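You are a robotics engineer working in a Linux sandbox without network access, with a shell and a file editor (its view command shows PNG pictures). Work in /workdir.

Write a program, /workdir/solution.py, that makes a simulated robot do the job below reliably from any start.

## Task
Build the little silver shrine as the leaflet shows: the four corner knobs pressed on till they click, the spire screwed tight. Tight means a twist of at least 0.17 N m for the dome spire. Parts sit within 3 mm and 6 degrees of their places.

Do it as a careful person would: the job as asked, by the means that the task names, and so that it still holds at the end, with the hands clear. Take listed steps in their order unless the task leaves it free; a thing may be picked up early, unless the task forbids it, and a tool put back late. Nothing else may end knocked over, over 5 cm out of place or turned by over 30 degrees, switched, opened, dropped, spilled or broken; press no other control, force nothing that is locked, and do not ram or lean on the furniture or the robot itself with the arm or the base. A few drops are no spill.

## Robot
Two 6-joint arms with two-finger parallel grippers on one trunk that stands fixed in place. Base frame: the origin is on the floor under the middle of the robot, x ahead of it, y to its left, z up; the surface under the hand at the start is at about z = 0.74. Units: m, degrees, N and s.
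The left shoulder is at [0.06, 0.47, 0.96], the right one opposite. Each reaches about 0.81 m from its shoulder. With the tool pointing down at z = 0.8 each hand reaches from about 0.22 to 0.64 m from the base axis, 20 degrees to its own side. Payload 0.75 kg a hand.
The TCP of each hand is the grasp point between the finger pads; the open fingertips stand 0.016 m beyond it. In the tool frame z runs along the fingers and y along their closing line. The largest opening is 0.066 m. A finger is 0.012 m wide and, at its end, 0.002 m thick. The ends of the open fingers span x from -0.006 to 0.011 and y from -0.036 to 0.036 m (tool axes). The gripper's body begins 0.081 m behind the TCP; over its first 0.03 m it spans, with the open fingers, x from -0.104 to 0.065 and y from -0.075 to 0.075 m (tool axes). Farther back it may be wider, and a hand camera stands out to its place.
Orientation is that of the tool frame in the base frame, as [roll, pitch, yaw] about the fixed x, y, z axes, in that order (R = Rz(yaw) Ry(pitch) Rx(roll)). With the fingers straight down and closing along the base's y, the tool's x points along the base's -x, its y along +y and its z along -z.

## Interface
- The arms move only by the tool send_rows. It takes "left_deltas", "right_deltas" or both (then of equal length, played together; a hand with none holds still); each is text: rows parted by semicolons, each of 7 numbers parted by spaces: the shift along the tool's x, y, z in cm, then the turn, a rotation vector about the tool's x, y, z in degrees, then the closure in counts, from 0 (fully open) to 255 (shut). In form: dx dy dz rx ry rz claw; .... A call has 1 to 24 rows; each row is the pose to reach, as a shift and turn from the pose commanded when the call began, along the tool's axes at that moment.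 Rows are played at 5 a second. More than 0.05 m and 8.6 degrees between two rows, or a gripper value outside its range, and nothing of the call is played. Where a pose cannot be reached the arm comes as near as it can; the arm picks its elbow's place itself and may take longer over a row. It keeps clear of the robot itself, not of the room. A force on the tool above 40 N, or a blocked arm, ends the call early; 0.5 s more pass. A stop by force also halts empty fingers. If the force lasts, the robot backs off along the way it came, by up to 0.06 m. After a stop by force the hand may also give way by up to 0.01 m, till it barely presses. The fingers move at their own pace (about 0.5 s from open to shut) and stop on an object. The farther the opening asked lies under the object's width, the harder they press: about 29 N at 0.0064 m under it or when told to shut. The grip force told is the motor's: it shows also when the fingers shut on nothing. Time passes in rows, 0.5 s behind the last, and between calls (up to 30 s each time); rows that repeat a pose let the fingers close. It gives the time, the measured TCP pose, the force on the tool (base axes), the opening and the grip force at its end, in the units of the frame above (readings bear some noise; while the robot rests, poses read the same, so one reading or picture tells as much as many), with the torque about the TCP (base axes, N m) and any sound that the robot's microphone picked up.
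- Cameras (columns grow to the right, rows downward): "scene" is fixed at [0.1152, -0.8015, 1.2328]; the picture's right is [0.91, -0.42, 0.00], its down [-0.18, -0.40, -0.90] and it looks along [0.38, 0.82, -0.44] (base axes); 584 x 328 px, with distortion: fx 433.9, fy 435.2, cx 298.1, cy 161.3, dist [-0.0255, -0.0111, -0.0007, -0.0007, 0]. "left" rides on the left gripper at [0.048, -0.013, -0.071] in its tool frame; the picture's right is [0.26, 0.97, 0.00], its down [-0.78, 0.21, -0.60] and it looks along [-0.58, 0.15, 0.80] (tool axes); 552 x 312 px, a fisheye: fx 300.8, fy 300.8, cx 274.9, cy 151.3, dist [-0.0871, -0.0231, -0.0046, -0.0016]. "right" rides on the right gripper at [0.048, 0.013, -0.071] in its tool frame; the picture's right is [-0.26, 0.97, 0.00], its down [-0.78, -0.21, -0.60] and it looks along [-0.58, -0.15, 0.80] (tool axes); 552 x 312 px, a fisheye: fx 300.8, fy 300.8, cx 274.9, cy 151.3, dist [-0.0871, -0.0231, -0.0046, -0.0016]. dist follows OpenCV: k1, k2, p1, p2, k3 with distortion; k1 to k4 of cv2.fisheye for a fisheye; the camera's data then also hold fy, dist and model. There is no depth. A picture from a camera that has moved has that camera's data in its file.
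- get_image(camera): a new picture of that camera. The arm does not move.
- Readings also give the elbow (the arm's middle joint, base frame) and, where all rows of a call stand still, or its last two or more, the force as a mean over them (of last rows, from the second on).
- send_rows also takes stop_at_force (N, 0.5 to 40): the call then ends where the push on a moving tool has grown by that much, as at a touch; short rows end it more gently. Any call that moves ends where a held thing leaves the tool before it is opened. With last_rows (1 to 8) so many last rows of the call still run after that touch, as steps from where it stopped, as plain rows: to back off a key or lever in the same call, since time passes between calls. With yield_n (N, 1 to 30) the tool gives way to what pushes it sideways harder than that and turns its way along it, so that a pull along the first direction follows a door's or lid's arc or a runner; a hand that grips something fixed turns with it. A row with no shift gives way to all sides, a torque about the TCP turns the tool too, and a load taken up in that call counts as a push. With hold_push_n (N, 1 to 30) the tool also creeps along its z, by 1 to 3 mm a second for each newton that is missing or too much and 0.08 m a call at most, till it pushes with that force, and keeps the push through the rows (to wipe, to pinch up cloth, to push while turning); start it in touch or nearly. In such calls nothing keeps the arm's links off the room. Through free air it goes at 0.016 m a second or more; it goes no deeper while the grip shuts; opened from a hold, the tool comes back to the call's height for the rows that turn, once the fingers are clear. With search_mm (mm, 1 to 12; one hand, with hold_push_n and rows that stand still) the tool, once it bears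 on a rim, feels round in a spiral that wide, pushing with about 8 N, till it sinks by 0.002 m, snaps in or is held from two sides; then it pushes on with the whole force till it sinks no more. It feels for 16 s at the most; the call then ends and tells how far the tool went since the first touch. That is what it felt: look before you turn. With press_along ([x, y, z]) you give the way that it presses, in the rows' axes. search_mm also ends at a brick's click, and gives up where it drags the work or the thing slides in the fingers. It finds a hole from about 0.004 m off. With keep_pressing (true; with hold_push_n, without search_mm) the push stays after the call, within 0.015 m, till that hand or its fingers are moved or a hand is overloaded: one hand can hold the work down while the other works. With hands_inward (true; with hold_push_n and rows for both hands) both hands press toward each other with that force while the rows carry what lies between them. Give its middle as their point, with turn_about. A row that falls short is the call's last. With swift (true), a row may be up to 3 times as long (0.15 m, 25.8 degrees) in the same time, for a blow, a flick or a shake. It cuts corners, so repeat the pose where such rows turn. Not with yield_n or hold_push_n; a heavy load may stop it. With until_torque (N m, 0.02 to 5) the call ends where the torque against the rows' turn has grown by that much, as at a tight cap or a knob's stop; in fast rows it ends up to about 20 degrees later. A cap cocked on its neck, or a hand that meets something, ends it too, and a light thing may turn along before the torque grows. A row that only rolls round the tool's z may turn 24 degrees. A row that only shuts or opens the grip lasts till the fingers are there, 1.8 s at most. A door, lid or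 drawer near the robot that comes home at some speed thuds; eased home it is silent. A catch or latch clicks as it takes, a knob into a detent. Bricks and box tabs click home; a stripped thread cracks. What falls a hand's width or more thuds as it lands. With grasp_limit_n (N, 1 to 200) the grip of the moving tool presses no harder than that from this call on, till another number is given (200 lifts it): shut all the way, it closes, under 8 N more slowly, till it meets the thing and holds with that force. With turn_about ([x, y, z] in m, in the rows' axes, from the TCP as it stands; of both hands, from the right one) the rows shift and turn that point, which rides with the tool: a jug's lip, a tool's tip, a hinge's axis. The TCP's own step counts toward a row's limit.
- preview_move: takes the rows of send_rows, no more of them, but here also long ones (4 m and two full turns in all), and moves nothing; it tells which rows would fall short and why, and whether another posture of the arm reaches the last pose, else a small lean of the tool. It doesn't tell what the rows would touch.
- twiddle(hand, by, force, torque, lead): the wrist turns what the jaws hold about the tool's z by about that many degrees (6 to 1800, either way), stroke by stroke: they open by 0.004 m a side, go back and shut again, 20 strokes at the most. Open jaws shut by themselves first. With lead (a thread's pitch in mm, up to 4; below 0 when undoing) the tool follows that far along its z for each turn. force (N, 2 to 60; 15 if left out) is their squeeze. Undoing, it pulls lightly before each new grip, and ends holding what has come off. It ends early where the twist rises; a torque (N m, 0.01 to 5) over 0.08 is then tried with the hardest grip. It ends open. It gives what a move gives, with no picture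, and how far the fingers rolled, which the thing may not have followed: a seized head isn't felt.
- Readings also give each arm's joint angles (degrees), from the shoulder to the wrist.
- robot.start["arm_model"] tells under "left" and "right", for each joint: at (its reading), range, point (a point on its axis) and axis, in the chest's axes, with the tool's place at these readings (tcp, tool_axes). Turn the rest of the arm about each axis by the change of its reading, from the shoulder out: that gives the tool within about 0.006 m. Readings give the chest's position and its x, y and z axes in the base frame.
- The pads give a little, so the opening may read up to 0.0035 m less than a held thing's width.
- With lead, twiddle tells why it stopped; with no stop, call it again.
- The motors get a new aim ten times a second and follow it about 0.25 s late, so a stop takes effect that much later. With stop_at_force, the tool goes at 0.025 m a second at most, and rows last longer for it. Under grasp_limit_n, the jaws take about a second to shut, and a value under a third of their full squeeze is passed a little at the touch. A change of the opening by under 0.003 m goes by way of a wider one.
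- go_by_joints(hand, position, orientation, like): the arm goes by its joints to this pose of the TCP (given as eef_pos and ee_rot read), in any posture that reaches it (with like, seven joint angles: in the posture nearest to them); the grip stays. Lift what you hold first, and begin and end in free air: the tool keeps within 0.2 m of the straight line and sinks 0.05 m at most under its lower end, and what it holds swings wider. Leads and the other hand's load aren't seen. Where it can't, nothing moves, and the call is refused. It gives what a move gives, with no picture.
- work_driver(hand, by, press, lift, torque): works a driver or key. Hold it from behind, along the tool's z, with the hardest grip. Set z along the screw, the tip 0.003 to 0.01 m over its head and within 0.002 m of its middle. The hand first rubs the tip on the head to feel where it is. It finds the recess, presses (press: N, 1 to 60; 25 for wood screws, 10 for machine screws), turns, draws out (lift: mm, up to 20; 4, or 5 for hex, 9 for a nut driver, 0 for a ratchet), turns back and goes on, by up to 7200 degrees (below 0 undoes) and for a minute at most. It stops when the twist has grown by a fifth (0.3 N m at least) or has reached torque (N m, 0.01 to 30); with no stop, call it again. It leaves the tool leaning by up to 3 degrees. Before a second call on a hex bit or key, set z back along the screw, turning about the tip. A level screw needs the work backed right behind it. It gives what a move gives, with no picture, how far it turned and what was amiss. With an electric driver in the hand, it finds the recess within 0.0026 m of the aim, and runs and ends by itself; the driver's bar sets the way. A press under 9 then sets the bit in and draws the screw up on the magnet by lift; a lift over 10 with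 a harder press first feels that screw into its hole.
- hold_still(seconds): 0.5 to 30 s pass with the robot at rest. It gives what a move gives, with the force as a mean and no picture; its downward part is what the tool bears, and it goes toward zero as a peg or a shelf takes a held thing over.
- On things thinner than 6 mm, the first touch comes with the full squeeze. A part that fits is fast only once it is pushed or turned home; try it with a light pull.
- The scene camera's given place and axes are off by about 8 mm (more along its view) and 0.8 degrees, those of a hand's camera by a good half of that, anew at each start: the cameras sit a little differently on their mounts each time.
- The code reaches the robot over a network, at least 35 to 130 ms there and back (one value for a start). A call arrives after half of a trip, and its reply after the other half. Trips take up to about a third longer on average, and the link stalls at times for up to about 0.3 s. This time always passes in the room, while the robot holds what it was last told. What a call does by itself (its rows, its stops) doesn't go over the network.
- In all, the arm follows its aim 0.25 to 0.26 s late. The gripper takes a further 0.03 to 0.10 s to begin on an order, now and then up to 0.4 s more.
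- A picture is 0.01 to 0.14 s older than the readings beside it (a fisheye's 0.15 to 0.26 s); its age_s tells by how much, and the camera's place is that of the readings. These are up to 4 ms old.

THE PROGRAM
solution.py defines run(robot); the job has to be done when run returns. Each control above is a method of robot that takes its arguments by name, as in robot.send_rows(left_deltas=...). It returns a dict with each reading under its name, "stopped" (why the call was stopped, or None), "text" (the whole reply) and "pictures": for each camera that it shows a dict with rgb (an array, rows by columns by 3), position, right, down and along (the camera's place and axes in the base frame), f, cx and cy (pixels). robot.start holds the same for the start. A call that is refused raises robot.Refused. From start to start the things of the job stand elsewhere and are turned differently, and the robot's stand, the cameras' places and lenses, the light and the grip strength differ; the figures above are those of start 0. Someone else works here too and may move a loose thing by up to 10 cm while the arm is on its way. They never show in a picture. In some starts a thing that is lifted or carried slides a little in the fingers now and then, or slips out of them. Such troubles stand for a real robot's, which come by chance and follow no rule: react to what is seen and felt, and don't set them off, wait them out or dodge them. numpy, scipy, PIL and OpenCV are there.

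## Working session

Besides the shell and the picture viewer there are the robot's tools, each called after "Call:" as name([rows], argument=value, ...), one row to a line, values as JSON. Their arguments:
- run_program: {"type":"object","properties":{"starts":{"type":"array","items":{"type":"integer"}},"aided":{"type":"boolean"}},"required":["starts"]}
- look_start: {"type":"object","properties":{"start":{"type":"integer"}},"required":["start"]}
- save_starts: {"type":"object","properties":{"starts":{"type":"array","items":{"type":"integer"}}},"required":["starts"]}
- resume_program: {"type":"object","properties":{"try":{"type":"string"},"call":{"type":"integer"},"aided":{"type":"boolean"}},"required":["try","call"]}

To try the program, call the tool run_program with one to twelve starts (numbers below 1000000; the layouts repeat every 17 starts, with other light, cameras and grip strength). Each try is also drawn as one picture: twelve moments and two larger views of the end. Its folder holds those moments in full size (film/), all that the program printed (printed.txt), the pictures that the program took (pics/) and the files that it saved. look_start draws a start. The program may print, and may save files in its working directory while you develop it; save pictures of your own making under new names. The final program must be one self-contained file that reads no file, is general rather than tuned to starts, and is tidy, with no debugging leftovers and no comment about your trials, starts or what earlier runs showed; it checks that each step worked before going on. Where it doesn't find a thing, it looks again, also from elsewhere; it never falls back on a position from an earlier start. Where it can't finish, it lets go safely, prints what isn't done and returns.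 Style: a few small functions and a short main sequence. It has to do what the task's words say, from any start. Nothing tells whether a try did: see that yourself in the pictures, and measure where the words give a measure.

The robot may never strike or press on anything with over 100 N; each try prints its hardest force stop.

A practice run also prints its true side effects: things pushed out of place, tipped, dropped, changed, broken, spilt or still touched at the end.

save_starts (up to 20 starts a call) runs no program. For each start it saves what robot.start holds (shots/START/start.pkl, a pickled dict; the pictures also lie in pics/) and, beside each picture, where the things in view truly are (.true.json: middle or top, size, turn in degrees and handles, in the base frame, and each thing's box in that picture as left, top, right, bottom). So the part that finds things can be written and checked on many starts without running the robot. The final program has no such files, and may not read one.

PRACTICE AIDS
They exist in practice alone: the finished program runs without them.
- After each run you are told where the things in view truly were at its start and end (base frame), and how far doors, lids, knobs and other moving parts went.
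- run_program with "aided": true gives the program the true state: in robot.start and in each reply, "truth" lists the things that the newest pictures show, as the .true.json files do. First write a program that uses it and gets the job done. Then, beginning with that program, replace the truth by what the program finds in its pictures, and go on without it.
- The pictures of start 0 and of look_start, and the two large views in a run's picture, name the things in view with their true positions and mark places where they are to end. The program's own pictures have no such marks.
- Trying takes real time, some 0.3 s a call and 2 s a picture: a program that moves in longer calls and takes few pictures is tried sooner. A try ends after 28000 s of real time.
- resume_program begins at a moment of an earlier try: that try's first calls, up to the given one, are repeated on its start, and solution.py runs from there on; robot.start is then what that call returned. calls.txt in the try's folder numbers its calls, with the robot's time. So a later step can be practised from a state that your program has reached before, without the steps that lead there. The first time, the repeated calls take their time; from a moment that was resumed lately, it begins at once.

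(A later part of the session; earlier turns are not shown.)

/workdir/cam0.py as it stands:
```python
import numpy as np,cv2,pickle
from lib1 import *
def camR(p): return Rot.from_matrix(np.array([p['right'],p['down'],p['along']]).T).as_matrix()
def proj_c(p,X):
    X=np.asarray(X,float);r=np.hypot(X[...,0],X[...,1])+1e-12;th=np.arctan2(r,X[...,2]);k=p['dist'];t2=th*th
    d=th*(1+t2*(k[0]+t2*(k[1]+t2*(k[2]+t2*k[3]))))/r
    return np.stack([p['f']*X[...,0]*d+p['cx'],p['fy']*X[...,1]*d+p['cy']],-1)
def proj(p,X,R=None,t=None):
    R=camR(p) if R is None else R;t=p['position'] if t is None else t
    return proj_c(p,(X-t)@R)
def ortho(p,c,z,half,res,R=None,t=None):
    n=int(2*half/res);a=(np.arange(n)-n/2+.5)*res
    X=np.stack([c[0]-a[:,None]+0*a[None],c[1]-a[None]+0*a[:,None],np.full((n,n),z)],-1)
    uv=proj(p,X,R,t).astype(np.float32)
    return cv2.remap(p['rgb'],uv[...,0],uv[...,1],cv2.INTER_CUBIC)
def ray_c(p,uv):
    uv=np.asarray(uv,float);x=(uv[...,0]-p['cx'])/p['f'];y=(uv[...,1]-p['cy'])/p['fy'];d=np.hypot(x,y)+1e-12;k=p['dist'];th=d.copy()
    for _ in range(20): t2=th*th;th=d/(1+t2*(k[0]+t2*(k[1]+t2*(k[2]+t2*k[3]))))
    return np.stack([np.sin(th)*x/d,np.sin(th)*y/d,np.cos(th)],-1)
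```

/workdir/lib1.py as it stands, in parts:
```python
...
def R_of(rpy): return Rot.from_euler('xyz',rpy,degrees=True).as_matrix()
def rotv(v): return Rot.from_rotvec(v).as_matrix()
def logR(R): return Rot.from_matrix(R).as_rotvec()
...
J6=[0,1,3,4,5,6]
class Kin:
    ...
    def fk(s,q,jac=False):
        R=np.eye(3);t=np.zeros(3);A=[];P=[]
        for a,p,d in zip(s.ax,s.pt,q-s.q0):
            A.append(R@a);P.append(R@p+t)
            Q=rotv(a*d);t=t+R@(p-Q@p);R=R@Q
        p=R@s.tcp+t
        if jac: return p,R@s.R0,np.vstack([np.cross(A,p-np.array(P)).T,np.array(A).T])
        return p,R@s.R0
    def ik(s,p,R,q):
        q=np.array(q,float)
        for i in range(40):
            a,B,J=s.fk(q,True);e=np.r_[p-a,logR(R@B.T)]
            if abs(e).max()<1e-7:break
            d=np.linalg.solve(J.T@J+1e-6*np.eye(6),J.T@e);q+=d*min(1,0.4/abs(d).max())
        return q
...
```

View /workdir/v/a.png

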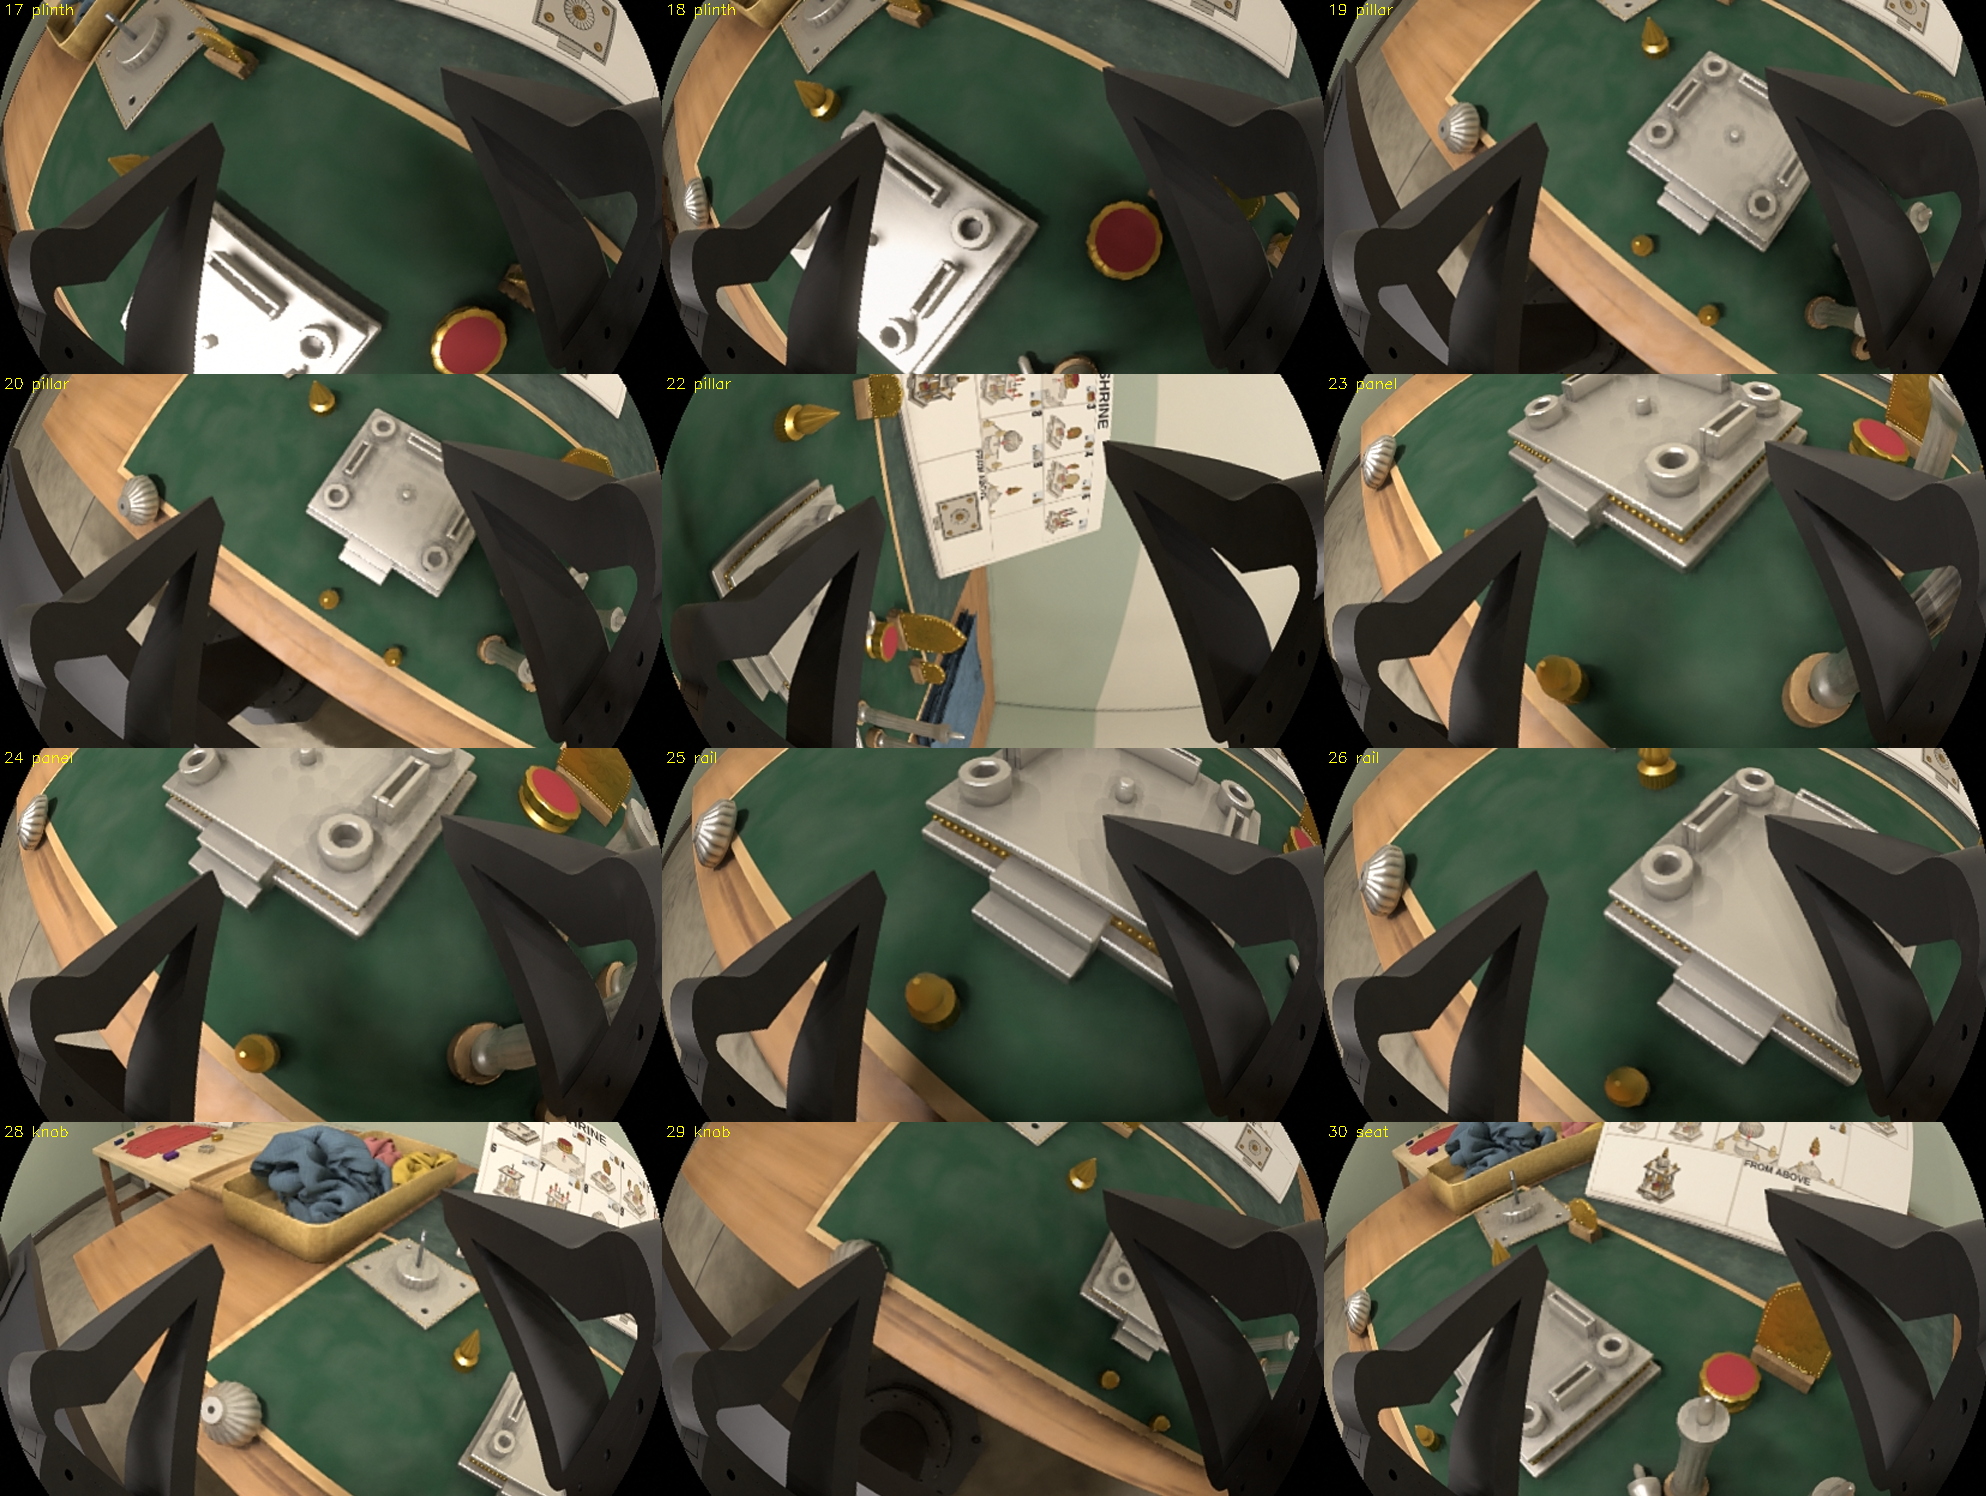

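```bash
cd /workdir; export OMP_NUM_THREADS=1; cat > e3.py <<'E'
from fit0 import *
for run in(3,19,38,57,76,95):
  L,P=pickle.load(open(f'runs/006_start{run}/log.pkl','rb'));st=pickle.load(open(f'shots/{run%17}/start.pkl','rb'))
  for side in('right','left'):
    k=Kin(st,side);S=[l for l in L if l['side']==side];rows=[]
    for a,b,c in zip(S,S[1:],S[2:]):
        if b['tag']=='cal' and c['tag']=='still':
            rows.append(np.r_[np.degrees(c['q']-c['qc']),np.degrees(b['qc']-a['qc']),-k.fk(c['q'],True)[2][2],np.degrees(c['q']-b['q']),np.degrees(c['q'])-np.array(c['r'][side+'_joint angles'])[J6]])
    r=np.array(rows);out=[]
    for j in range(6):
        ok=abs(r[:,6+j])>3;s=np.sign(r[ok,6+j]);g=r[ok,12+j];g=g-({1:.45,2:.3}.get(j,0));A=np.c_[s*0+1,s,g,g*s][:,:4 if j in(1,) else 2]
        x=np.linalg.lstsq(A,r[ok,j],rcond=None)[0];out.append('%s ±%.2f'%(x.round(2),(r[ok,j]-A@x).std()))
    print(run,side,*out,sep=' | ')
print(r[:,18:].round(2))
print(S[-3]['r']['text'])
E
python3 e3.py; sed -n 1,30p runs/006_start3/calls.txt | cut -c1-150
```

```text
3 | right | [ 0.02 -0.1 ] ±0.20 | [ 1.18 -1.    6.7   0.3 ] ±0.45 | [ 0.34 -0.36] ±0.84 | [-0.01 -0.19] ±0.18 | [ 0.02 -0.23] ±0.45 | [ 0.19 -0.32] ±0.22
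3 | left | [ 0.05 -0.15] ±0.19 | [ 1.37 -0.94  1.91 -2.57] ±0.39 | [ 0.24 -0.57] ±0.70 | [-0.03 -0.22] ±0.31 | [-0.   -0.18] ±0.31 | [-0.04 -0.08] ±0.30
19 | right | [ 0.04 -0.13] ±0.21 | [ 0.95 -0.95  3.93 -0.88] ±0.31 | [ 0.69 -0.54] ±0.48 | [-0.05 -0.16] ±0.18 | [-0.1  -0.29] ±0.36 | [-0.04 -0.06] ±0.27
19 | left | [-0.01 -0.11] ±0.20 | [ 1.24 -0.83  0.48 -5.62] ±0.38 | [ 0.69 -0.61] ±0.80 | [ 0.03 -0.25] ±0.21 | [ 0.02 -0.21] ±0.39 | [ 0.24 -0.46] ±0.33
38 | right | [ 0.02 -0.14] ±0.14 | [ 1.2  -1.08  2.19 -3.4 ] ±0.24 | [ 0.52 -0.55] ±0.47 | [-0.03 -0.19] ±0.18 | [-0.09 -0.3 ] ±0.30 | [ 0.11 -0.21] ±0.22
38 | left | [-0.01 -0.13] ±0.10 | [ 1.22 -0.97  2.64 -0.86] ±0.23 | [ 0.32 -0.4 ] ±0.36 | [ 0.02 -0.11] ±0.17 | [ 0.01 -0.18] ±0.24 | [-0.14 -0.02] ±0.17
57 | right | [-0.02 -0.13] ±0.19 | [ 1.   -0.98  1.85 -0.84] ±0.34 | [ 0.68 -0.43] ±0.65 | [-0.02 -0.18] ±0.17 | [-0.22 -0.18] ±0.39 | [-0.28  0.2 ] ±0.21
57 | left | [ 0.03 -0.21] ±0.16 | [ 1.23 -0.98 -0.23 -3.64] ±0.26 | [ 0.68 -0.62] ±0.64 | [-0.02 -0.26] ±0.23 | [-0.04 -0.24] ±0.30 | [ 0.18 -0.31] ±0.25
76 | right | [ 0.01 -0.09] ±0.08 | [ 1.23 -1.07  3.54 -1.29] ±0.19 | [ 0.39 -0.44] ±0.31 | [-0.  -0.2] ±0.17 | [ 0.   -0.23] ±0.23 | [ 0.   -0.09] ±0.19
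76 | left | [ 0.02 -0.12] ±0.07 | [ 1.13 -1.08  2.75 -1.51] ±0.18 | [ 0.57 -0.48] ±0.28 | [ 0.03 -0.18] ±0.17 | [-0.04 -0.14] ±0.24 | [ 0.16 -0.29] ±0.21
95 | right | [-0.01 -0.13] ±0.10 | [ 1.17 -1.04  3.27 -1.48] ±0.17 | [ 0.5  -0.53] ±0.26 | [-0.04 -0.16] ±0.19 | [-0.06 -0.3 ] ±0.22 | [ 0.19 -0.29] ±0.21
95 | left | [-0.02 -0.13] ±0.07 | [ 1.18 -0.95  2.59 -1.72] ±0.23 | [ 0.39 -0.53] ±0.23 | [-0.   -0.17] ±0.14 | [ 0.08 -0.25] ±0.20 | [-0.05 -0.16] ±0.14
[[-0.02 -0.04  0.04  0.36  0.1  -0.8   0.04  0.    0.04 -0.12 -0.01  0.05]
 [-0.09 -0.29  0.34 -0.18 -0.09  0.17  0.02 -0.02  0.05 -0.04 -0.05 -0.04]
 [ 0.03  0.25 -0.4  -0.18  0.08  0.15  0.06  0.07 -0.18 -0.01  0.06 -0.06]
 [ 0.15 -0.39  0.53  0.07 -0.07  0.07 -0.01  0.02  0.02  0.05 -0.03 -0.03]
 [-0.    0.05 -0.09 -0.2   0.11  0.28 -0.01  0.03 -0.05  0.04  0.05  0.02]
 [-0.09  0.01  0.24  0.22 -0.02  0.05  0.04  0.05  0.02 -0.1  -0.   -0.05]
 [-0.08 -0.12 -0.03  0.01  0.16  0.12  0.05 -0.01  0.11 -0.07 -0.09  0.01]
 [ 0.07  0.16 -0.24 -0.09  0.05  0.08  0.05 -0.02  0.01 -0.01 -0.01  0.02]
 [ 0.17 -0.26  0.54 -0.39 -0.22  0.19 -0.03  0.02 -0.01  0.    0.01 -0.06]
 [-0.07  0.04 -0.24  0.1   0.19  0.02 -0.04  0.    0.05 -0.01  0.02 -0.09]
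 [ 0.1   0.19 -0.35 -0.28 -0.07  0.04  0.02 -0.04  0.01 -0.02 -0.01  0.01]
 [-0.04 -0.22  0.4   0.18 -0.04  0.04 -0.01 -0.02 -0.   -0.02 -0.04 -0.07]
 [-0.03 -0.04  0.15 -0.   -0.1  -0.03 -0.   -0.04 -0.    0.05  0.01 -0.05]
 [ 0.11  0.19 -0.5  -0.07  0.38  0.1   0.04 -0.01 -0.09 -0.    0.   -0.02]
 [ 0.05 -0.06  0.17 -0.05 -0.02  0.25  0.04  0.06 -0.03  0.02 -0.01  0.06]
 [-0.02 -0.08  0.17  0.19 -0.2   0.01  0.02  0.02  0.03 -0.01 -0.09  0.  ]
 [ 0.08  0.41 -0.64 -0.32  0.63  0.03 -0.03  0.06 -0.04  0.02  0.06 -0.06]
 [-0.03 -0.09  0.12  0.08 -0.06  0.06  0.    0.01 -0.08  0.01  0.02  0.01]
 [-0.03  0.01 -0.02  0.2  -0.09 -0.03 -0.04 -0.05  0.14  0.06 -0.12 -0.03]
 [ 0.01 -0.16  0.32  0.01 -0.39 -0.02  0.03 -0.05  0.04 -0.09 -0.02  0.11]]
time_s: 231.3
left_eef_pos: [0.3621, 0.0979, 1.0849]
left_ee_rot: [-159.0, 50.3, 130.8]
left_contact_force: [3.3, -3.6, -0.8]
left_mean force: [3.36, -3.69, -0.19]
left_wrist_torque: [0.0, -0.06, 0.06]
left_gripper_width: 0.0659
left_grasp_force: 0.0
left_joint angles: [39.5, -2.5, 0.0, 103.8, 45.9, 41.2, -44.8]
left_elbow: [0.0965, 0.4427, 1.2593]
right_eef_pos: [0.3986, -0.1711, 0.9635]
right_ee_rot: [-179.2, 0.6, 90.2]
right_contact_force: [-5.8, -5.9, -1.6]
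right_mean force: [-5.87, -5.31, -1.63]
right_wrist_torque: [0.11, -0.2, 0.04]
right_gripper_width: 0.0656
right_grasp_force: 0.1
right_joint angles: [41.4, 20.4, 0.0, 80.6, 0.1, 80.0, 131.1]
right_elbow: [0.1798, -0.3633, 1.2223]
chest position: [0.0001, 0.0001, 0.9599]
chest axes: [[1.0, 0.0, 0.0], [0.0, 1.0, 0.0], [0.0, 0.0, 1.0]]
1 2.3 s go_by_joints
2 3.4 s go_by_joints
3 4.8 s send_rows
4 6.5 s send_rows
5 6.6 s get_image
6 8.6 s send_rows
7 8.7 s get_image
8 10.6 s send_rows
9 10.7 s get_image
10 12.5 s send_rows
11 12.6 s get_image
12 14.5 s send_rows
13 14.6 s get_image
14 16.2 s send_rows
15 16.3 s get_image
16 18.4 s send_rows
17 18.5 s get_image
18 24.0 s send_rows
19 25.1 s hold_still
20 25.3 s get_image
21 27.0 s send_rows
22 28.1 s hold_still
23 28.2 s get_image
24 29.9 s send_rows
25 31.0 s hold_still
26 31.1 s get_image
27 32.3 s send_rows
28 33.5 s hold_still
29 33.6 s get_image
30 35.4 s send_rows
```

```bash
cd /workdir; export OMP_NUM_THREADS=1; cat > e4.py <<'E'
from fit0 import *
for run in(3,):
  L,P=pickle.load(open(f'runs/006_start{run}/log.pkl','rb'));st=pickle.load(open(f'shots/{run%17}/start.pkl','rb'))
  for side in('right',):
    k=Kin(st,side);S=[l for l in L if l['side']==side];rows=[]
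    for a,b,c in zip(S,S[1:],S[2:]):
        if b['tag']=='cal' and c['tag']=='still':
            print(np.degrees(c['q']).round(0),np.degrees(b['qc']-a['qc']).round(0),np.degrees(b['q']-b['qc']).round(2),np.degrees(c['q']-c['qc']).round(2))
L=pickle.load(open('runs/004_start3/log.pkl','rb'))
for a,b in list(zip(L,L[1:]))[:70]:
    if b['side']=='right':print(b['tag'],np.degrees(b['qc']-a['qc']).round(2),np.degrees(b['q']-a['q']).round(2),np.degrees(b['q']-b['qc']).round(2))
E
python3 e4.py
```

```text
[  30.  -12.  122.  -15.   44. -150.] [  -6.  -31.   35.   -2.  -10. -182.] [ 0.34  1.58 -0.02 -0.05  0.19  0.71] [ 0.31  1.48  0.1  -0.04  0.17  0.51]
[  35.   37.   56.   -0.   88. -149.] [  5.  49. -66.  15.  44.   1.] [ 0.12  0.23  1.02 -0.07 -0.4   0.05] [ 0.19  0.55  0.5  -0.1  -0.05  0.12]
[  46.    8.  104.  -18.   44. -144.] [ 11. -30.  49. -19. -44.   6.] [-0.08  2.49 -0.65  0.28  0.66 -0.11] [-0.01  2.22 -0.18  0.14  0.38 -0.17]
[  49.   19.   89.  -10.   61. -140.] [  3.  13. -16.   8.  18.   4.] [-0.03  0.17  0.98 -0.33 -0.45 -0.08] [-0.02  0.25  0.84 -0.19 -0.36 -0.05]
[  18.   10.   98.   -0.   74. -137.] [-32. -10.  10.  10.  12.   3.] [ 0.8   2.22 -0.36 -0.27 -0.38  0.37] [ 0.66  2.1  -0.23 -0.2  -0.18  0.41]
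[  22.   -4.  118.  -30.   35. -133.] [  5. -14.  20. -30. -39.   4.] [-0.17  2.01  0.03  0.05  0.08  0.09] [-0.15  1.97  0.19 -0.1  -0.13  0.19]
[  -8.    6.  107.   14.   61. -126.] [-30.  12. -12.  45.  26.   8.] [ 0.11  0.    1.17 -0.42 -0.5  -0.44] [ 0.08  0.04  1.07 -0.36 -0.42 -0.27]
[  24.   23.   79.    0.   78. -122.] [ 32.  17. -28. -15.  18.   3.] [-0.2  -0.09  1.45  0.36 -0.79 -0.02] [ 0.01  0.07  1.05  0.08 -0.48  0.04]
[  26.   28.   73.    0.   80. -113.] [ 3.  4. -5. -0.  1.  9.] [-0.28  0.48  0.73  0.19 -0.36 -0.42] [-0.18  0.68  0.3   0.2  -0.14 -0.22]
[ 35.  47.  37.   0.  97. -86.] [  9.  17. -33.  -0.  15.  26.] [-0.3   2.25 -2.73  0.07  1.68 -0.4 ] [-0.24  2.68 -3.49  0.08  2.01 -0.23]
[ 32.  28.  65.   5.  77. -81.] [ -3. -19.  25.   5. -20.   5.] [ 0.12  2.81 -1.02 -0.26  0.97 -0.32] [ 0.13  2.66 -0.67 -0.26  0.86 -0.22]
[ 53.  37.  54.   0.  90. -70.] [ 20.  11. -12.  -5.  15.  11.] [-0.11  0.16  1.21  0.36 -0.65 -0.23] [ 0.01  0.38  0.92  0.21 -0.42 -0.11]
[ 43.  20.  78.  -0.  84. -63.] [-10. -19.  26.   0.  -7.   7.] [ 0.38  2.7  -0.57  0.08  0.42 -0.03] [ 0.38  2.51 -0.27  0.04  0.21  0.17]
[ -3.   3. 110.   0.  68. -63.] [-46. -15.  31.  -0. -16.   0.] [ 0.    1.3   0.26 -0.13  0.41 -0.4 ] [-0.27  1.11  0.49  0.06  0.29 -0.55]
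[ -3.  -6. 124.  -0.  48. -59.] [ -0. -10.  14.  -0. -20.   4.] [-0.03  1.3  -0.06 -0.05  0.63 -0.28] [-0.1   1.17  0.23 -0.02  0.11 -0.33]
[ 21.  22.  74.  -0.  84. -55.] [ 24.  30. -51.   0.  37.   4.] [-0.37 -0.32  1.7  -0.12 -0.69 -0.34] [-0.23 -0.15  1.37 -0.12 -0.53 -0.2 ]
[ -2.  12.  94.  -0.  76. -54.] [-23. -13.  23.  -0. -10.   1.] [ 0.08  2.75 -1.42 -0.03  1.03 -0.37] [-0.12  2.55 -1.11 -0.03  0.92 -0.37]
[ 40.  15.  81.  -0.  85. -50.] [ 41.   5. -16.   0.  11.   3.] [ 0.03 -0.08  1.7  -0.08 -0.78  0.29] [ 0.18 -0.08  1.61 -0.08 -0.68  0.44]
[ 39.  16.  91.   0.  74. -50.] [ -0.   1.  11.  -0. -12.   1.] [ 0.15  0.15 -0.61  0.12  0.75 -0.15] [ 0.11  0.17 -0.39  0.12  0.52 -0.09]
[ 43.   5. 103.  -4.  60. -46.] [  3. -12.  12.  -4. -14.   5.] [-0.15  1.76 -0.    0.26  0.43 -0.23] [-0.03  1.64  0.2   0.09  0.2  -0.13]
[  3.   4. 103.  -0.  76. -41.] [-39.  -1.  -1.   4.  17.   5.] [-0.04  1.68  0.97 -0.22 -0.44 -0.5 ] [-0.18  1.68  0.9   0.01 -0.31 -0.49]
[ 26.   9.  96.  -0.  76. -19.] [23.  7. -6.  0. -1. 21.] [-0.44 -0.03  0.67 -0.12  0.28 -0.3 ] [-0.24  0.11  0.53 -0.21  0.24 -0.08]
[ 32.  -1. 117.  -0.  66. -10.] [  6. -12.  22.   0. -10.   9.] [-0.29  1.88 -0.62 -0.02  0.47 -0.43] [-0.19  1.57 -0.14 -0.02  0.3  -0.34]
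[ 27.  -2. 110.  -0.  73.   8.] [-5. -1. -8.  0.  8. 18.] [ 0.28  1.35  1.07 -0.11 -0.29 -0.35] [ 0.19  1.29  0.98 -0.13 -0.24 -0.34]
[50. 46. 39. -0. 97. 14.] [ 24.  48. -71.   0.  23.   6.] [-0.29  1.34 -0.46 -0.1   0.38 -0.45] [-0.27  1.24 -0.26 -0.12  0.19 -0.44]
[ 30. -11. 123.   6.  55.  37.] [-21. -57.  84.   6. -41.  23.] [ 0.35  1.82 -0.18 -0.16  0.07 -0.3 ] [ 0.03  1.53  0.33  0.17 -0.27 -0.31]
[43. 13. 85.  0. 83. 41.] [ 13.  25. -38.  -6.  27.   4.] [ 0.02 -0.65  2.    0.17 -0.7   0.16] [ 0.13 -0.25  1.36  0.08 -0.25  0.17]
[ 53.  12. 100. -14.  62.  60.] [ 11.  -3.  16. -14. -21.  19.] [-0.13  2.15 -0.38  0.48  0.58 -0.38] [ 0.09  2.05 -0.22  0.26  0.44 -0.15]
[52. 14. 97. -0. 70. 73.] [-2.  4. -4. 14.  8. 14.] [ 0.38  0.22  0.86 -0.49 -0.28 -0.24] [ 0.21  0.29  0.77 -0.18 -0.16 -0.12]
[ 61.  45.  37.   0. 100.  77.] [ 10.  30. -60.  -0.  30.   4.] [-0.01  0.68  0.63  0.03 -0.07 -0.11] [ 0.02  0.82  0.23  0.05  0.09 -0.07]
[ 43.  -6. 109.  -6.  64.  84.] [-18. -51.  72.  -6. -35.   7.] [ 0.15  1.61 -0.07  0.22  0.3  -0.43] [ 0.03  1.25  0.52  0.21  0.06 -0.43]
[ -6. -12. 127.  44.  61.  86.] [-50.  -6.  19.  51.  -4.   1.] [ 0.53  1.33 -0.17 -0.76  0.09  0.17] [ 0.42  1.32 -0.16 -0.64  0.08  0.25]
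[39. 17. 83.  0. 81. 99.] [ 46.  29. -46. -45.  21.  14.] [-0.54 -0.09  1.21  0.53 -0.39 -0.33] [-0.43 -0.04  1.01  0.31 -0.31 -0.28]
[ 23.  33.  63.  -0.  85. 111.] [-16.  16. -20.  -0.   4.  11.] [ 0.28 -0.3   2.11 -0.08 -0.6  -0.13] [ 0.25 -0.    1.61 -0.12 -0.5  -0.05]
[ 37.  22.  83.  12.  69. 124.] [ 14. -13.  20.  13. -16.  14.] [-0.15  2.    0.32 -0.41  0.26 -0.15] [-0.12  1.89  0.56 -0.24  0.   -0.11]
[ -0.  19.  93.  42.  73. 138.] [-37.  -2.  10.  29.   5.  14.] [ 0.37  1.94  0.24 -0.53 -0.47 -0.15] [ 0.18  1.78  0.43 -0.3  -0.48 -0.21]
[ 64.  52.  38. -39.  92. 150.] [ 65.  34. -56. -82.  19.  12.] [-0.26 -0.04  1.95  1.   -0.84  0.24] [-0.13  0.13  1.68  0.61 -0.68  0.36]
[ 39.  52.  39.  14.  65. 151.] [-25.  -1.   2.  54. -28.   1.] [ 0.07  2.12  0.54 -0.29  0.08 -0.08] [-0.04  2.15  0.41 -0.05  0.2  -0.17]
[  0.  14.  99.  43.  60. 154.] [-39. -39.  61.  29.  -5.   3.] [ 0.05  2.9  -0.63 -0.47  0.23 -0.49] [-0.1   2.52 -0.19 -0.34  0.12 -0.48]
[ 16.  21.  74.   0.  86. 163.] [ 16.  10. -27. -43.  27.   9.] [-0.27 -0.04  1.51  0.31 -0.76 -0.01] [-0.26  0.12  1.22  0.09 -0.58  0.01]
abs [  1.56  32.27 -21.52  -0.03 -10.75 -28.45] [  1.93  32.27 -20.82  -0.24  -9.83 -27.47] [-0.25  0.07  1.05  0.06  0.19  0.23]
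still [ 0.  0. -0.  0.  0.  0.] [ 0.02  0.2  -0.31  0.07 -0.1  -0.2 ] [-0.23  0.27  0.73  0.14  0.09  0.03]
still [ 0.  0. -0. -0.  0.  0.] [ 0.01  0.05 -0.09  0.    0.05  0.01] [-0.23  0.32  0.64  0.14  0.14  0.04]
still [ 0.  0. -0. -0.  0.  0.] [ 0.03 -0.02  0.02 -0.01 -0.11  0.03] [-0.2   0.3   0.66  0.12  0.03  0.07]
still [ 0.  0. -0.  0.  0.  0.] [-0.01  0.05 -0.11 -0.    0.07 -0.01] [-0.21  0.35  0.55  0.12  0.09  0.06]
still [ 0.  0. -0. -0.  0.  0.] [ 0.03  0.04 -0.05 -0.01 -0.09 -0.06] [-0.18  0.39  0.51  0.11 -0.   -0.  ]
j0 3.0 [ 3. -0.  0.  0. -0. -0.] [ 2.77 -0.01 -0.08  0.02  0.29 -0.03] [-0.4   0.38  0.43  0.14  0.29 -0.04]
j0 3.3 [ 0.3  0.  -0.  -0.   0.   0. ] [ 0.46  0.    0.01 -0.04 -0.31  0.06] [-0.25  0.38  0.44  0.1  -0.03  0.03]
j0 3.6 [ 0.3 -0.   0.  -0.  -0.   0. ] [ 0.24 -0.    0.   -0.   -0.   -0.06] [-0.31  0.38  0.44  0.1  -0.03 -0.04]
still [ 0.  0. -0.  0.  0. -0.] [ 0.01  0.07 -0.09  0.01  0.12  0.01] [-0.3   0.45  0.36  0.11  0.09 -0.03]
j0 3.3 [-0.3  0.  -0.  -0.   0.   0. ] [ 0.01  0.01 -0.02  0.    0.01  0.01] [ 0.01  0.46  0.34  0.11  0.1  -0.02]
j0 3.0 [-0.3 -0.   0.   0.  -0.   0. ] [-0.29  0.02  0.01 -0.   -0.03 -0.19] [ 0.02  0.48  0.35  0.11  0.07 -0.2 ]
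j0 2.6 [-0.4  0.  -0.  -0.   0.  -0. ] [-0.35  0.03 -0.05  0.    0.02  0.05] [ 0.07  0.51  0.29  0.11  0.09 -0.16]
j0 2.2 [-0.4  0.  -0.   0.  -0.  -0. ] [-0.44  0.02 -0.03  0.01  0.11 -0.05] [ 0.03  0.54  0.26  0.12  0.2  -0.2 ]
j0 1.8 [-0.4 -0.   0.  -0.  -0.   0. ] [-0.32 -0.01  0.04  0.   -0.03  0.08] [ 0.11  0.52  0.3   0.12  0.17 -0.12]
j0 1.4 [-0.4 -0.  -0.   0.   0.   0. ] [-0.38  0.03 -0.06  0.01  0.13 -0.08] [ 0.12  0.55  0.24  0.13  0.31 -0.21]
j0 1.0 [-0.4  0.  -0.  -0.   0.   0. ] [-0.34  0.03 -0.04 -0.31  0.05  0.03] [ 0.18  0.58  0.2  -0.18  0.35 -0.18]
j0 -2.0 [-3. -0.  0. -0. -0.  0.] [-2.88 -0.02  0.04  0.11 -0.02  0.3 ] [ 0.31  0.55  0.23 -0.07  0.33  0.12]
still [-0.  0. -0.  0.  0. -0.] [-0.12  0.05 -0.1   0.09 -0.06  0.06] [0.19 0.6  0.13 0.02 0.27 0.19]
j0 0.0 [ 2. -0.  0.  0.  0. -0.] [ 1.99 -0.04  0.08 -0.23 -0.21  0.05] [ 0.18  0.57  0.21 -0.21  0.05  0.23]
j1 3.0 [ 0.  3. -0. -0.  0.  0.] [ 0.04  2.64  0.03  0.22 -0.08 -0.12] [ 0.22  0.2   0.24  0.02 -0.02  0.11]
j1 3.3 [ 0.   0.3  0.   0.  -0.   0. ] [-0.02  0.12  0.3   0.01 -0.31 -0.03] [ 0.2   0.02  0.54  0.03 -0.34  0.08]
j1 3.6 [ 0.   0.3  0.   0.  -0.   0. ] [-0.02  0.26  0.06  0.04 -0.02 -0.03] [ 0.18 -0.02  0.6   0.06 -0.36  0.05]
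still [ 0. -0.  0.  0. -0. -0.] [ 0.02  0.2   0.01 -0.08  0.    0.04] [ 0.2   0.18  0.61 -0.01 -0.36  0.08]
j1 3.3 [-0.  -0.3  0.   0.  -0.  -0. ] [-0.02  0.03 -0.04  0.01  0.11 -0.02] [ 0.18  0.51  0.57 -0.   -0.24  0.06]
j1 3.0 [ 0.  -0.3  0.  -0.  -0.   0. ] [-0.04  0.03 -0.03  0.03  0.3  -0.05] [0.14 0.84 0.54 0.03 0.06 0.01]
j1 2.6 [-0.  -0.4  0.   0.  -0.  -0. ] [-0.01 -0.   -0.05  0.01  0.06  0.09] [0.13 1.23 0.48 0.04 0.11 0.1 ]
j1 2.2 [ 0.  -0.4 -0.  -0.   0.   0. ] [ 0.02 -0.03 -0.04 -0.01 -0.03  0.02] [0.15 1.61 0.44 0.03 0.08 0.12]
j1 1.8 [-0.  -0.4  0.   0.  -0.  -0. ] [-0.02  0.02 -0.2  -0.    0.17 -0.02] [0.13 2.03 0.24 0.03 0.26 0.1 ]
j1 1.4 [-0.  -0.4  0.   0.  -0.  -0. ] [ 0.05 -0.06  0.04 -0.03 -0.28  0.06] [ 0.18  2.37  0.28 -0.01 -0.02  0.16]
j1 1.0 [-0.  -0.4  0.   0.  -0.  -0. ] [-0.04 -0.04 -0.09  0.01  0.23 -0.04] [0.14 2.73 0.19 0.   0.21 0.12]
j1 -2.0 [ 0. -3. -0. -0.  0.  0.] [-0.15 -3.31  0.05  0.11  0.02 -0.16] [-0.01  2.42  0.24  0.11  0.23 -0.04]
still [ 0.  0. -0. -0.  0.  0.] [-0.02 -0.12 -0.1  -0.01  0.11 -0.02] [-0.03  2.31  0.14  0.1   0.35 -0.06]
j1 0.0 [ 0.  2.  0.  0. -0. -0.] [ 0.01  0.14 -0.03 -0.09  0.01 -0.06] [-0.02  0.44  0.11  0.01  0.36 -0.12]
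j2 3.0 [-0.  0.  3. -0. -0.  0.] [-0.03  0.11  2.86  0.04 -0.16  0.05] [-0.05  0.55 -0.03  0.04  0.2  -0.07]
j2 3.3 [-0.  -0.   0.3  0.  -0.  -0. ] [ 0.04 -0.01  0.66 -0.05 -0.24  0.05] [-0.    0.54  0.33 -0.01 -0.04 -0.02]
j2 3.6 [ 0.  -0.   0.3 -0.  -0.   0. ] [-0.01  0.03  0.6   0.04 -0.33 -0.02] [-0.01  0.57  0.63  0.03 -0.37 -0.04]
still [ 0. -0.  0. -0. -0.  0.] [-0.01 -0.04  0.1  -0.   -0.06 -0.01] [-0.02  0.53  0.73  0.03 -0.43 -0.04]
j2 3.3 [ 0.  -0.  -0.3  0.  -0.  -0. ] [ 0.02 -0.04  0.01 -0.06  0.33  0.03] [-0.    0.49  1.05 -0.04 -0.1  -0.01]
j2 3.0 [ 0.  -0.  -0.3  0.  -0.  -0. ] [-0.04  0.06 -0.27  0.07 -0.   -0.05] [-0.04  0.55  1.08  0.04 -0.1  -0.07]
j2 2.6 [ 0.  -0.  -0.4  0.  -0.  -0. ] [ 0.01  0.05 -0.43  0.18  0.16 -0.03] [-0.03  0.6   1.05  0.22  0.06 -0.1 ]
j2 2.2 [-0.   0.  -0.4 -0.   0.   0. ] [ 0.   -0.06 -0.61 -0.29 -0.01  0.08] [-0.03  0.55  0.84 -0.07  0.05 -0.03]
j2 1.8 [ 0.  -0.  -0.4  0.  -0.  -0. ] [-0.    0.06 -0.4   0.18  0.12 -0.04] [-0.03  0.6   0.84  0.11  0.17 -0.07]
j2 1.4 [ 0.   0.  -0.4  0.   0.  -0. ] [-0.02 -0.03 -0.44  0.04 -0.04 -0.03] [-0.05  0.58  0.8   0.15  0.12 -0.1 ]
j2 1.0 [-0.   0.  -0.4 -0.   0.   0. ] [ 0.03  0.02 -0.48 -0.06 -0.03  0.04] [-0.03  0.6   0.72  0.09  0.09 -0.05]
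j2 -2.0 [-0. -0. -3.  0. -0. -0.] [-0.03 -0.05 -2.92 -0.16 -0.03  0.02] [-0.05  0.55  0.8  -0.07  0.06 -0.03]
still [-0.  0. -0. -0.  0.  0.] [ 0.04  0.08 -0.3  -0.02  0.02  0.05] [-0.01  0.63  0.49 -0.1   0.08  0.01]
j2 0.0 [ 0.  0.  2. -0.  0.  0.] [-0.02 -0.01  1.03  0.03  0.08 -0.02] [-0.03  0.62 -0.47 -0.07  0.16 -0.01]
j3 3.0 [-0. -0.  0.  3. -0. -0.] [0.03 0.06 0.1  2.62 0.02 0.12] [ 0.01  0.68 -0.37 -0.44  0.18  0.11]
j3 3.3 [-0.   0.  -0.   0.3  0.   0. ] [ 0.03 -0.06  0.1   0.31 -0.08 -0.05] [ 0.04  0.62 -0.27 -0.44  0.1   0.06]
j3 3.6 [-0.  -0.   0.   0.3 -0.  -0. ] [ 0.01  0.02  0.05  0.42 -0.02  0.01] [ 0.04  0.64 -0.22 -0.31  0.08  0.07]
still [-0. -0.  0.  0. -0. -0.] [ 0.03  0.    0.16  0.01 -0.06  0.02] [ 0.07  0.64 -0.07 -0.3   0.02  0.09]
j3 3.3 [-0.  -0.   0.  -0.3 -0.  -0. ] [ 0.05  0.07 -0.07 -0.09  0.11  0.07] [ 0.12  0.71 -0.14 -0.09  0.13  0.17]
j3 3.0 [-0.  -0.   0.  -0.3 -0.  -0. ] [-0.02  0.02  0.16  0.01 -0.08 -0.03] [0.09 0.74 0.03 0.23 0.04 0.13]
j3 2.6 [ 0.  -0.   0.  -0.4 -0.   0. ] [-0.02 -0.01  0.15 -0.31 -0.09 -0.05] [ 0.07  0.72  0.17  0.32 -0.05  0.08]
j3 2.2 [ 0.  -0.   0.  -0.4 -0.   0. ] [-0.01  0.05 -0.01 -0.6   0.14 -0.07] [0.06 0.77 0.16 0.12 0.1  0.01]
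j3 1.8 [-0.   0.  -0.  -0.4  0.  -0. ] [-0.01 -0.07  0.08 -0.32 -0.07  0.06] [0.05 0.7  0.24 0.2  0.02 0.08]
j3 1.4 [ 0.   0.  -0.  -0.4  0.   0. ] [-0.02  0.05 -0.08 -0.41  0.09 -0.02] [0.03 0.75 0.16 0.19 0.11 0.05]
j3 1.0 [-0.  -0.   0.  -0.4 -0.  -0. ] [ 0.04  0.    0.01 -0.42 -0.06  0.04] [0.07 0.75 0.17 0.16 0.05 0.09]
j3 -2.0 [ 0.  0.  0. -3. -0.  0.] [-0.1  -0.02  0.06 -2.81 -0.02 -0.03] [-0.03  0.73  0.23  0.35  0.03  0.06]
still [ 0. -0.  0.  0. -0.  0.] [ 0.01  0.06 -0.05 -0.31  0.02 -0.02] [-0.03  0.79  0.19  0.05  0.05  0.04]
j3 0.0 [ 0. -0.  0.  2. -0. -0.] [ 0.02  0.02  0.01  1.57 -0.    0.04] [-0.01  0.81  0.19 -0.39  0.05  0.08]
j4 3.0 [ 0. -0. -0.  0.  3. -0.] [-0.02 -0.06  0.04  0.43  2.58 -0.04] [-0.04  0.75  0.23  0.04 -0.36  0.04]
j4 3.3 [ 0.  -0.   0.   0.   0.3  0. ] [-0.01 -0.02  0.06  0.01  0.06 -0.01] [-0.04  0.73  0.29  0.05 -0.6   0.04]
j4 3.6 [-0.  -0.   0.  -0.   0.3 -0. ] [ 0.08  0.06 -0.01 -0.25  0.38  0.12] [ 0.04  0.78  0.29 -0.2  -0.52  0.16]
still [-0.  0.  0.  0. -0. -0.] [ 0.03 -0.    0.03  0.01  0.07  0.03] [ 0.07  0.78  0.32 -0.18 -0.44  0.18]
j4 3.3 [ 0.   0.  -0.  -0.  -0.3  0. ] [-0.02 -0.02 -0.01  0.21  0.1  -0.06] [ 0.05  0.76  0.31  0.03 -0.04  0.13]
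j4 3.0 [-0.   0.  -0.   0.  -0.3 -0. ] [ 0.04 -0.   -0.01 -0.03 -0.28  0.05] [ 0.1   0.76  0.3  -0.01 -0.03  0.18]
j4 2.6 [-0.   0.   0.  -0.  -0.4  0. ] [ 0.01  0.06 -0.08 -0.01 -0.08  0.01] [ 0.1   0.82  0.22 -0.02  0.29  0.19]
j4 2.2 [-0.  -0.   0.  -0.  -0.4  0. ] [-0.01 -0.01  0.01 -0.01 -0.1  -0.  ] [ 0.1   0.81  0.23 -0.03  0.59  0.19]
```

```bash
cd /workdir; export OMP_NUM_THREADS=1; cat > e5.py <<'E'
from fit0 import *
for run in(3,19,57,95):
  L,P=pickle.load(open(f'runs/006_start{run}/log.pkl','rb'));st=pickle.load(open(f'shots/{run%17}/start.pkl','rb'))
  side='right';k=Kin(st,side);S=[l for l in L if l['side']==side]
  for hyp in(0,1,2):
    p,R=S[0]['p'],S[0]['R'];rows=[];ce=[]
    for a,b in zip(S,S[1:]):
        Rm=R_of(a['r'][side+'_ee_rot']);d=a['R'].T@(b['p']-a['p']);rv=logR(a['R'].T@b['R'])
        p=p+(Rm if hyp else R)@d;R=rotv(Rm@rv)@R if hyp==2 else R@rotv(rv)
        if b['tag']=='cal':mv=np.degrees(b['qc']-a['qc'])
        if b['tag']=='still' and a['tag']=='cal':
            rows.append(np.r_[np.degrees(b['q']-k.ik(p,R,b['q'])),mv])
            e=np.where(abs(mv)>3,np.sign(mv),np.nan)*[-.12,-1,-.5,-.2,-.25,-.25]+[0,1.15,.45,0,0,0]
            ce.append((k.fk(b['q']-np.radians(np.nan_to_num(e)))[0]-p)*1e3*(1 if not np.isnan(e[:3]).any() else np.nan))
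    r=np.array(rows);out=[]
    for j in range(6):
        ok=abs(r[:,6+j])>3;s=np.sign(r[ok,6+j]);A=np.c_[s*0+1,s]
        x=np.linalg.lstsq(A,r[ok,j],rcond=None)[0];out.append('%s ±%.2f'%(x.round(2),(r[ok,j]-A@x).std()))
    print(run,hyp,*out,sep=' | ')
    if hyp==0 and run==3:print(np.array(ce).T.round(0))
E
python3 e5.py
```

```text
3 | 0 | [ 0.02 -0.1 ] ±0.20 | [ 1.11 -0.73] ±0.60 | [ 0.34 -0.36] ±0.84 | [-0.01 -0.19] ±0.18 | [ 0.02 -0.23] ±0.45 | [ 0.19 -0.32] ±0.22
[[-1. -1. -0. -0. -1. -0. -0.  0. nan  5. nan -1. -1. -3. nan -0.  3. -2. nan -1. nan  2.  1. nan  3. -0. -2. nan nan -1. -2. -0.  1. -2. -1. nan -1. nan  2.  1.]
 [ 1.  3.  1.  1.  4. -0. -1.  1. nan  2. nan  1.  2. -2. nan -2. -2.  1. nan -1. nan -1. -0. nan  0.  0. -0. nan nan  2. -2.  0. -2.  0. -1. nan  0. nan -2. -1.]
 [ 3. -1.  0. -0.  1.  1.  0.  0. nan -1. nan -2. -2.  4. nan  0.  3. -2. nan  2. nan  2.  4. nan -4.  2.  1. nan nan -3.  2.  4.  1. -2. -1. nan -4. nan -2. -1.]]
3 | 1 | [-0.08 -0.27] ±0.38 | [ 2.57 -0.7 ] ±1.04 | [-0.17 -0.  ] ±1.54 | [ 0.17 -0.06] ±0.34 | [-0.99  0.02] ±1.67 | [-0.08 -0.39] ±0.69
3 | 2 | [-0.55 -0.06] ±0.52 | [ 1.64 -0.89] ±1.06 | [ 1.37 -0.27] ±1.14 | [1.15 0.49] ±1.43 | [-2.76 -0.11] ±1.23 | [-0.66 -0.85] ±1.67
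19 | 0 | [ 0.04 -0.14] ±0.21 | [ 0.88 -0.78] ±0.39 | [ 0.69 -0.55] ±0.47 | [-0.05 -0.16] ±0.18 | [-0.1  -0.29] ±0.35 | [-0.02 -0.07] ±0.26
19 | 1 | [-0.12 -0.31] ±0.46 | [ 2.51 -0.77] ±1.06 | [ 0.15 -0.17] ±1.11 | [ 0.13 -0.02] ±0.32 | [-1.25 -0.02] ±1.50 | [-0.28 -0.19] ±0.63
19 | 2 | [-0.57 -0.1 ] ±0.55 | [ 1.64 -0.91] ±1.47 | [ 1.59 -0.35] ±1.10 | [1.12 0.54] ±1.41 | [-2.86 -0.16] ±1.01 | [-0.71 -0.62] ±1.53
57 | 0 | [-0.02 -0.13] ±0.19 | [ 0.95 -0.9 ] ±0.36 | [ 0.67 -0.44] ±0.65 | [-0.02 -0.18] ±0.17 | [-0.21 -0.18] ±0.39 | [-0.27  0.2 ] ±0.22
57 | 1 | [-0.18 -0.31] ±0.45 | [ 2.47 -0.86] ±1.07 | [-0.3  -0.05] ±1.15 | [ 0.17 -0.09] ±0.34 | [-0.82  0.08] ±1.32 | [-0.55  0.08] ±0.69
57 | 2 | [-0.57 -0.09] ±0.63 | [ 1.57 -1.  ] ±1.59 | [ 1.2  -0.22] ±1.31 | [1.12 0.51] ±1.67 | [-2.49 -0.04] ±0.85 | [-1.3  -0.37] ±1.64
95 | 0 | [-0.   -0.13] ±0.10 | [ 1.07 -0.89] ±0.27 | [ 0.5  -0.54] ±0.26 | [-0.05 -0.16] ±0.19 | [-0.06 -0.3 ] ±0.22 | [ 0.2  -0.29] ±0.21
95 | 1 | [-0.12 -0.24] ±0.35 | [ 2.33 -0.99] ±1.03 | [ 0.9 -0.4] ±0.83 | [0.16 0.04] ±0.42 | [-1.77 -0.15] ±1.54 | [ 0.11 -0.53] ±0.88
95 | 2 | [-0.65 -0.05] ±0.51 | [ 1.49 -1.18] ±1.44 | [ 2.31 -0.73] ±1.72 | [0.96 0.53] ±1.23 | [-3.27 -0.35] ±2.00 | [-0.15 -1.33] ±1.69
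```

```bash
cd /workdir; export OMP_NUM_THREADS=1; cat > e6.py <<'E'
from fit0 import *
for run in('004_start3','004_start20'):
  L=pickle.load(open(f'runs/{run}/log.pkl','rb'));st=pickle.load(open(f'shots/3/start.pkl','rb'))
  for side in('right',):
    k=Kin(st,side);S=[l for l in L if l['side']==side and l['tag'][:1] in 'js'];rows=[]
    for c in S:
        J=k.fk(c['q'],True)[2];r=c['r'];F=np.r_[r.get(side+'_mean force',r[side+'_contact_force']),r[side+'_wrist_torque']]
        rows.append(np.r_[np.degrees(c['q']-c['qc']),J.T@F])
    r=np.array(rows);print(run,len(r),np.degrees(S[0]['q']).round())
    for j in range(6):
        A=np.c_[r[:,j]*0+1,r[:,j]];x=np.linalg.lstsq(A,r[:,6+j],rcond=None)[0];print(j,'Nm/deg',x[1].round(3),'zero at',(-x[0]/x[1]).round(2),'res',(r[:,6+j]-A@x).std().round(3),'tau range',np.percentile(r[:,6+j],[3,97]))
for run in(3,95):
    L,P=pickle.load(open(f'runs/006_start{run}/log.pkl','rb'));k=Kin(pickle.load(open(f'shots/{run%17}/start.pkl','rb')),'right');S=[l for l in L if l['side']=='right'];rows=[]
    for a,b,c in zip(S,S[1:],S[2:]):
        if b['tag']=='cal' and c['tag']=='still':
            J=k.fk(c['q'],True)[2];r=c['r'];F=np.r_[r['right_mean force'],r['right_wrist_torque']]
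            rows.append(np.r_[np.degrees(c['q']-c['qc']),J.T@F,np.degrees(b['qc']-a['qc']),-J[2]])
    r=np.array(rows)
    for j in range(6):
        s=np.sign(r[:,12+j]);ok=abs(r[:,12+j])>3
        A=np.c_[s*0+1,s][ok];x=np.linalg.lstsq(A,r[ok,6+j],rcond=None)[0]
        A2=np.c_[s*0+1,r[:,j],r[:,18+j]];y=np.linalg.lstsq(A2,r[:,6+j],rcond=None)[0]
        print(run,j,x,(r[ok,6+j]-A@x).std().round(3),y,(r[:,6+j]-A2@y).std().round(3))
E
python3 e6.py
```

```text
004_start3 89 [37. 20. 85.  0. 76.  7.]
0 Nm/deg 0.633 zero at -0.03 res 0.221 tau range [-0.367  0.429]
1 Nm/deg 0.795 zero at 0.73 res 0.71 tau range [-1.261  1.557]
2 Nm/deg 2.449 zero at 0.08 res 1.222 tau range [-1.858  2.974]
3 Nm/deg 0.148 zero at -0.14 res 0.101 tau range [-0.161  0.219]
4 Nm/deg 1.481 zero at -0.27 res 0.652 tau range [-0.884  1.763]
5 Nm/deg 0.039 zero at -0.07 res 0.023 tau range [-0.041  0.049]
004_start20 89 [37. 20. 85. -0. 76.  7.]
0 Nm/deg 0.237 zero at -0.01 res 0.232 tau range [-0.433  0.417]
1 Nm/deg 0.192 zero at 1.0 res 0.698 tau range [-1.415  1.167]
2 Nm/deg 2.837 zero at 0.12 res 1.357 tau range [-2.038  3.158]
3 Nm/deg 0.116 zero at -0.08 res 0.108 tau range [-0.178  0.208]
4 Nm/deg 1.484 zero at -0.31 res 0.811 tau range [-1.191  1.892]
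5 Nm/deg 0.033 zero at -0.06 res 0.024 tau range [-0.037  0.051]
3 0 [-0.117 -0.139] 0.54 [-0.118  0.24   0.   ] 0.526
3 1 [0.471 0.598] 0.314 [-0.888 -0.371  4.188] 0.604
3 2 [ 0.196 -2.781] 0.581 [  6.725   1.438 -22.917] 2.352
3 3 [-0.006  0.063] 0.147 [-0.011  0.072 -1.852] 0.116
3 4 [0.002 1.417] 1.116 [  0.372  -1.246 -16.791] 1.593
3 5 [ 0.003 -0.027] 0.027 [ -0.021   0.019 332.379] 0.026
95 0 [-0.106 -0.113] 0.358 [-0.085  0.665  0.   ] 0.343
95 1 [0.513 0.638] 0.407 [ 0.524 -0.495  1.203] 0.646
95 2 [ 0.265 -2.833] 0.585 [ 0.917  4.024 -8.911] 1.423
95 3 [0.015 0.069] 0.143 [ 0.003  0.191 -2.625] 0.111
95 4 [0.024 1.467] 1.116 [ 0.026 -2.831 -6.946] 1.453
95 5 [ 0.003 -0.015] 0.034 [ -0.008   0.038 157.178] 0.032
```

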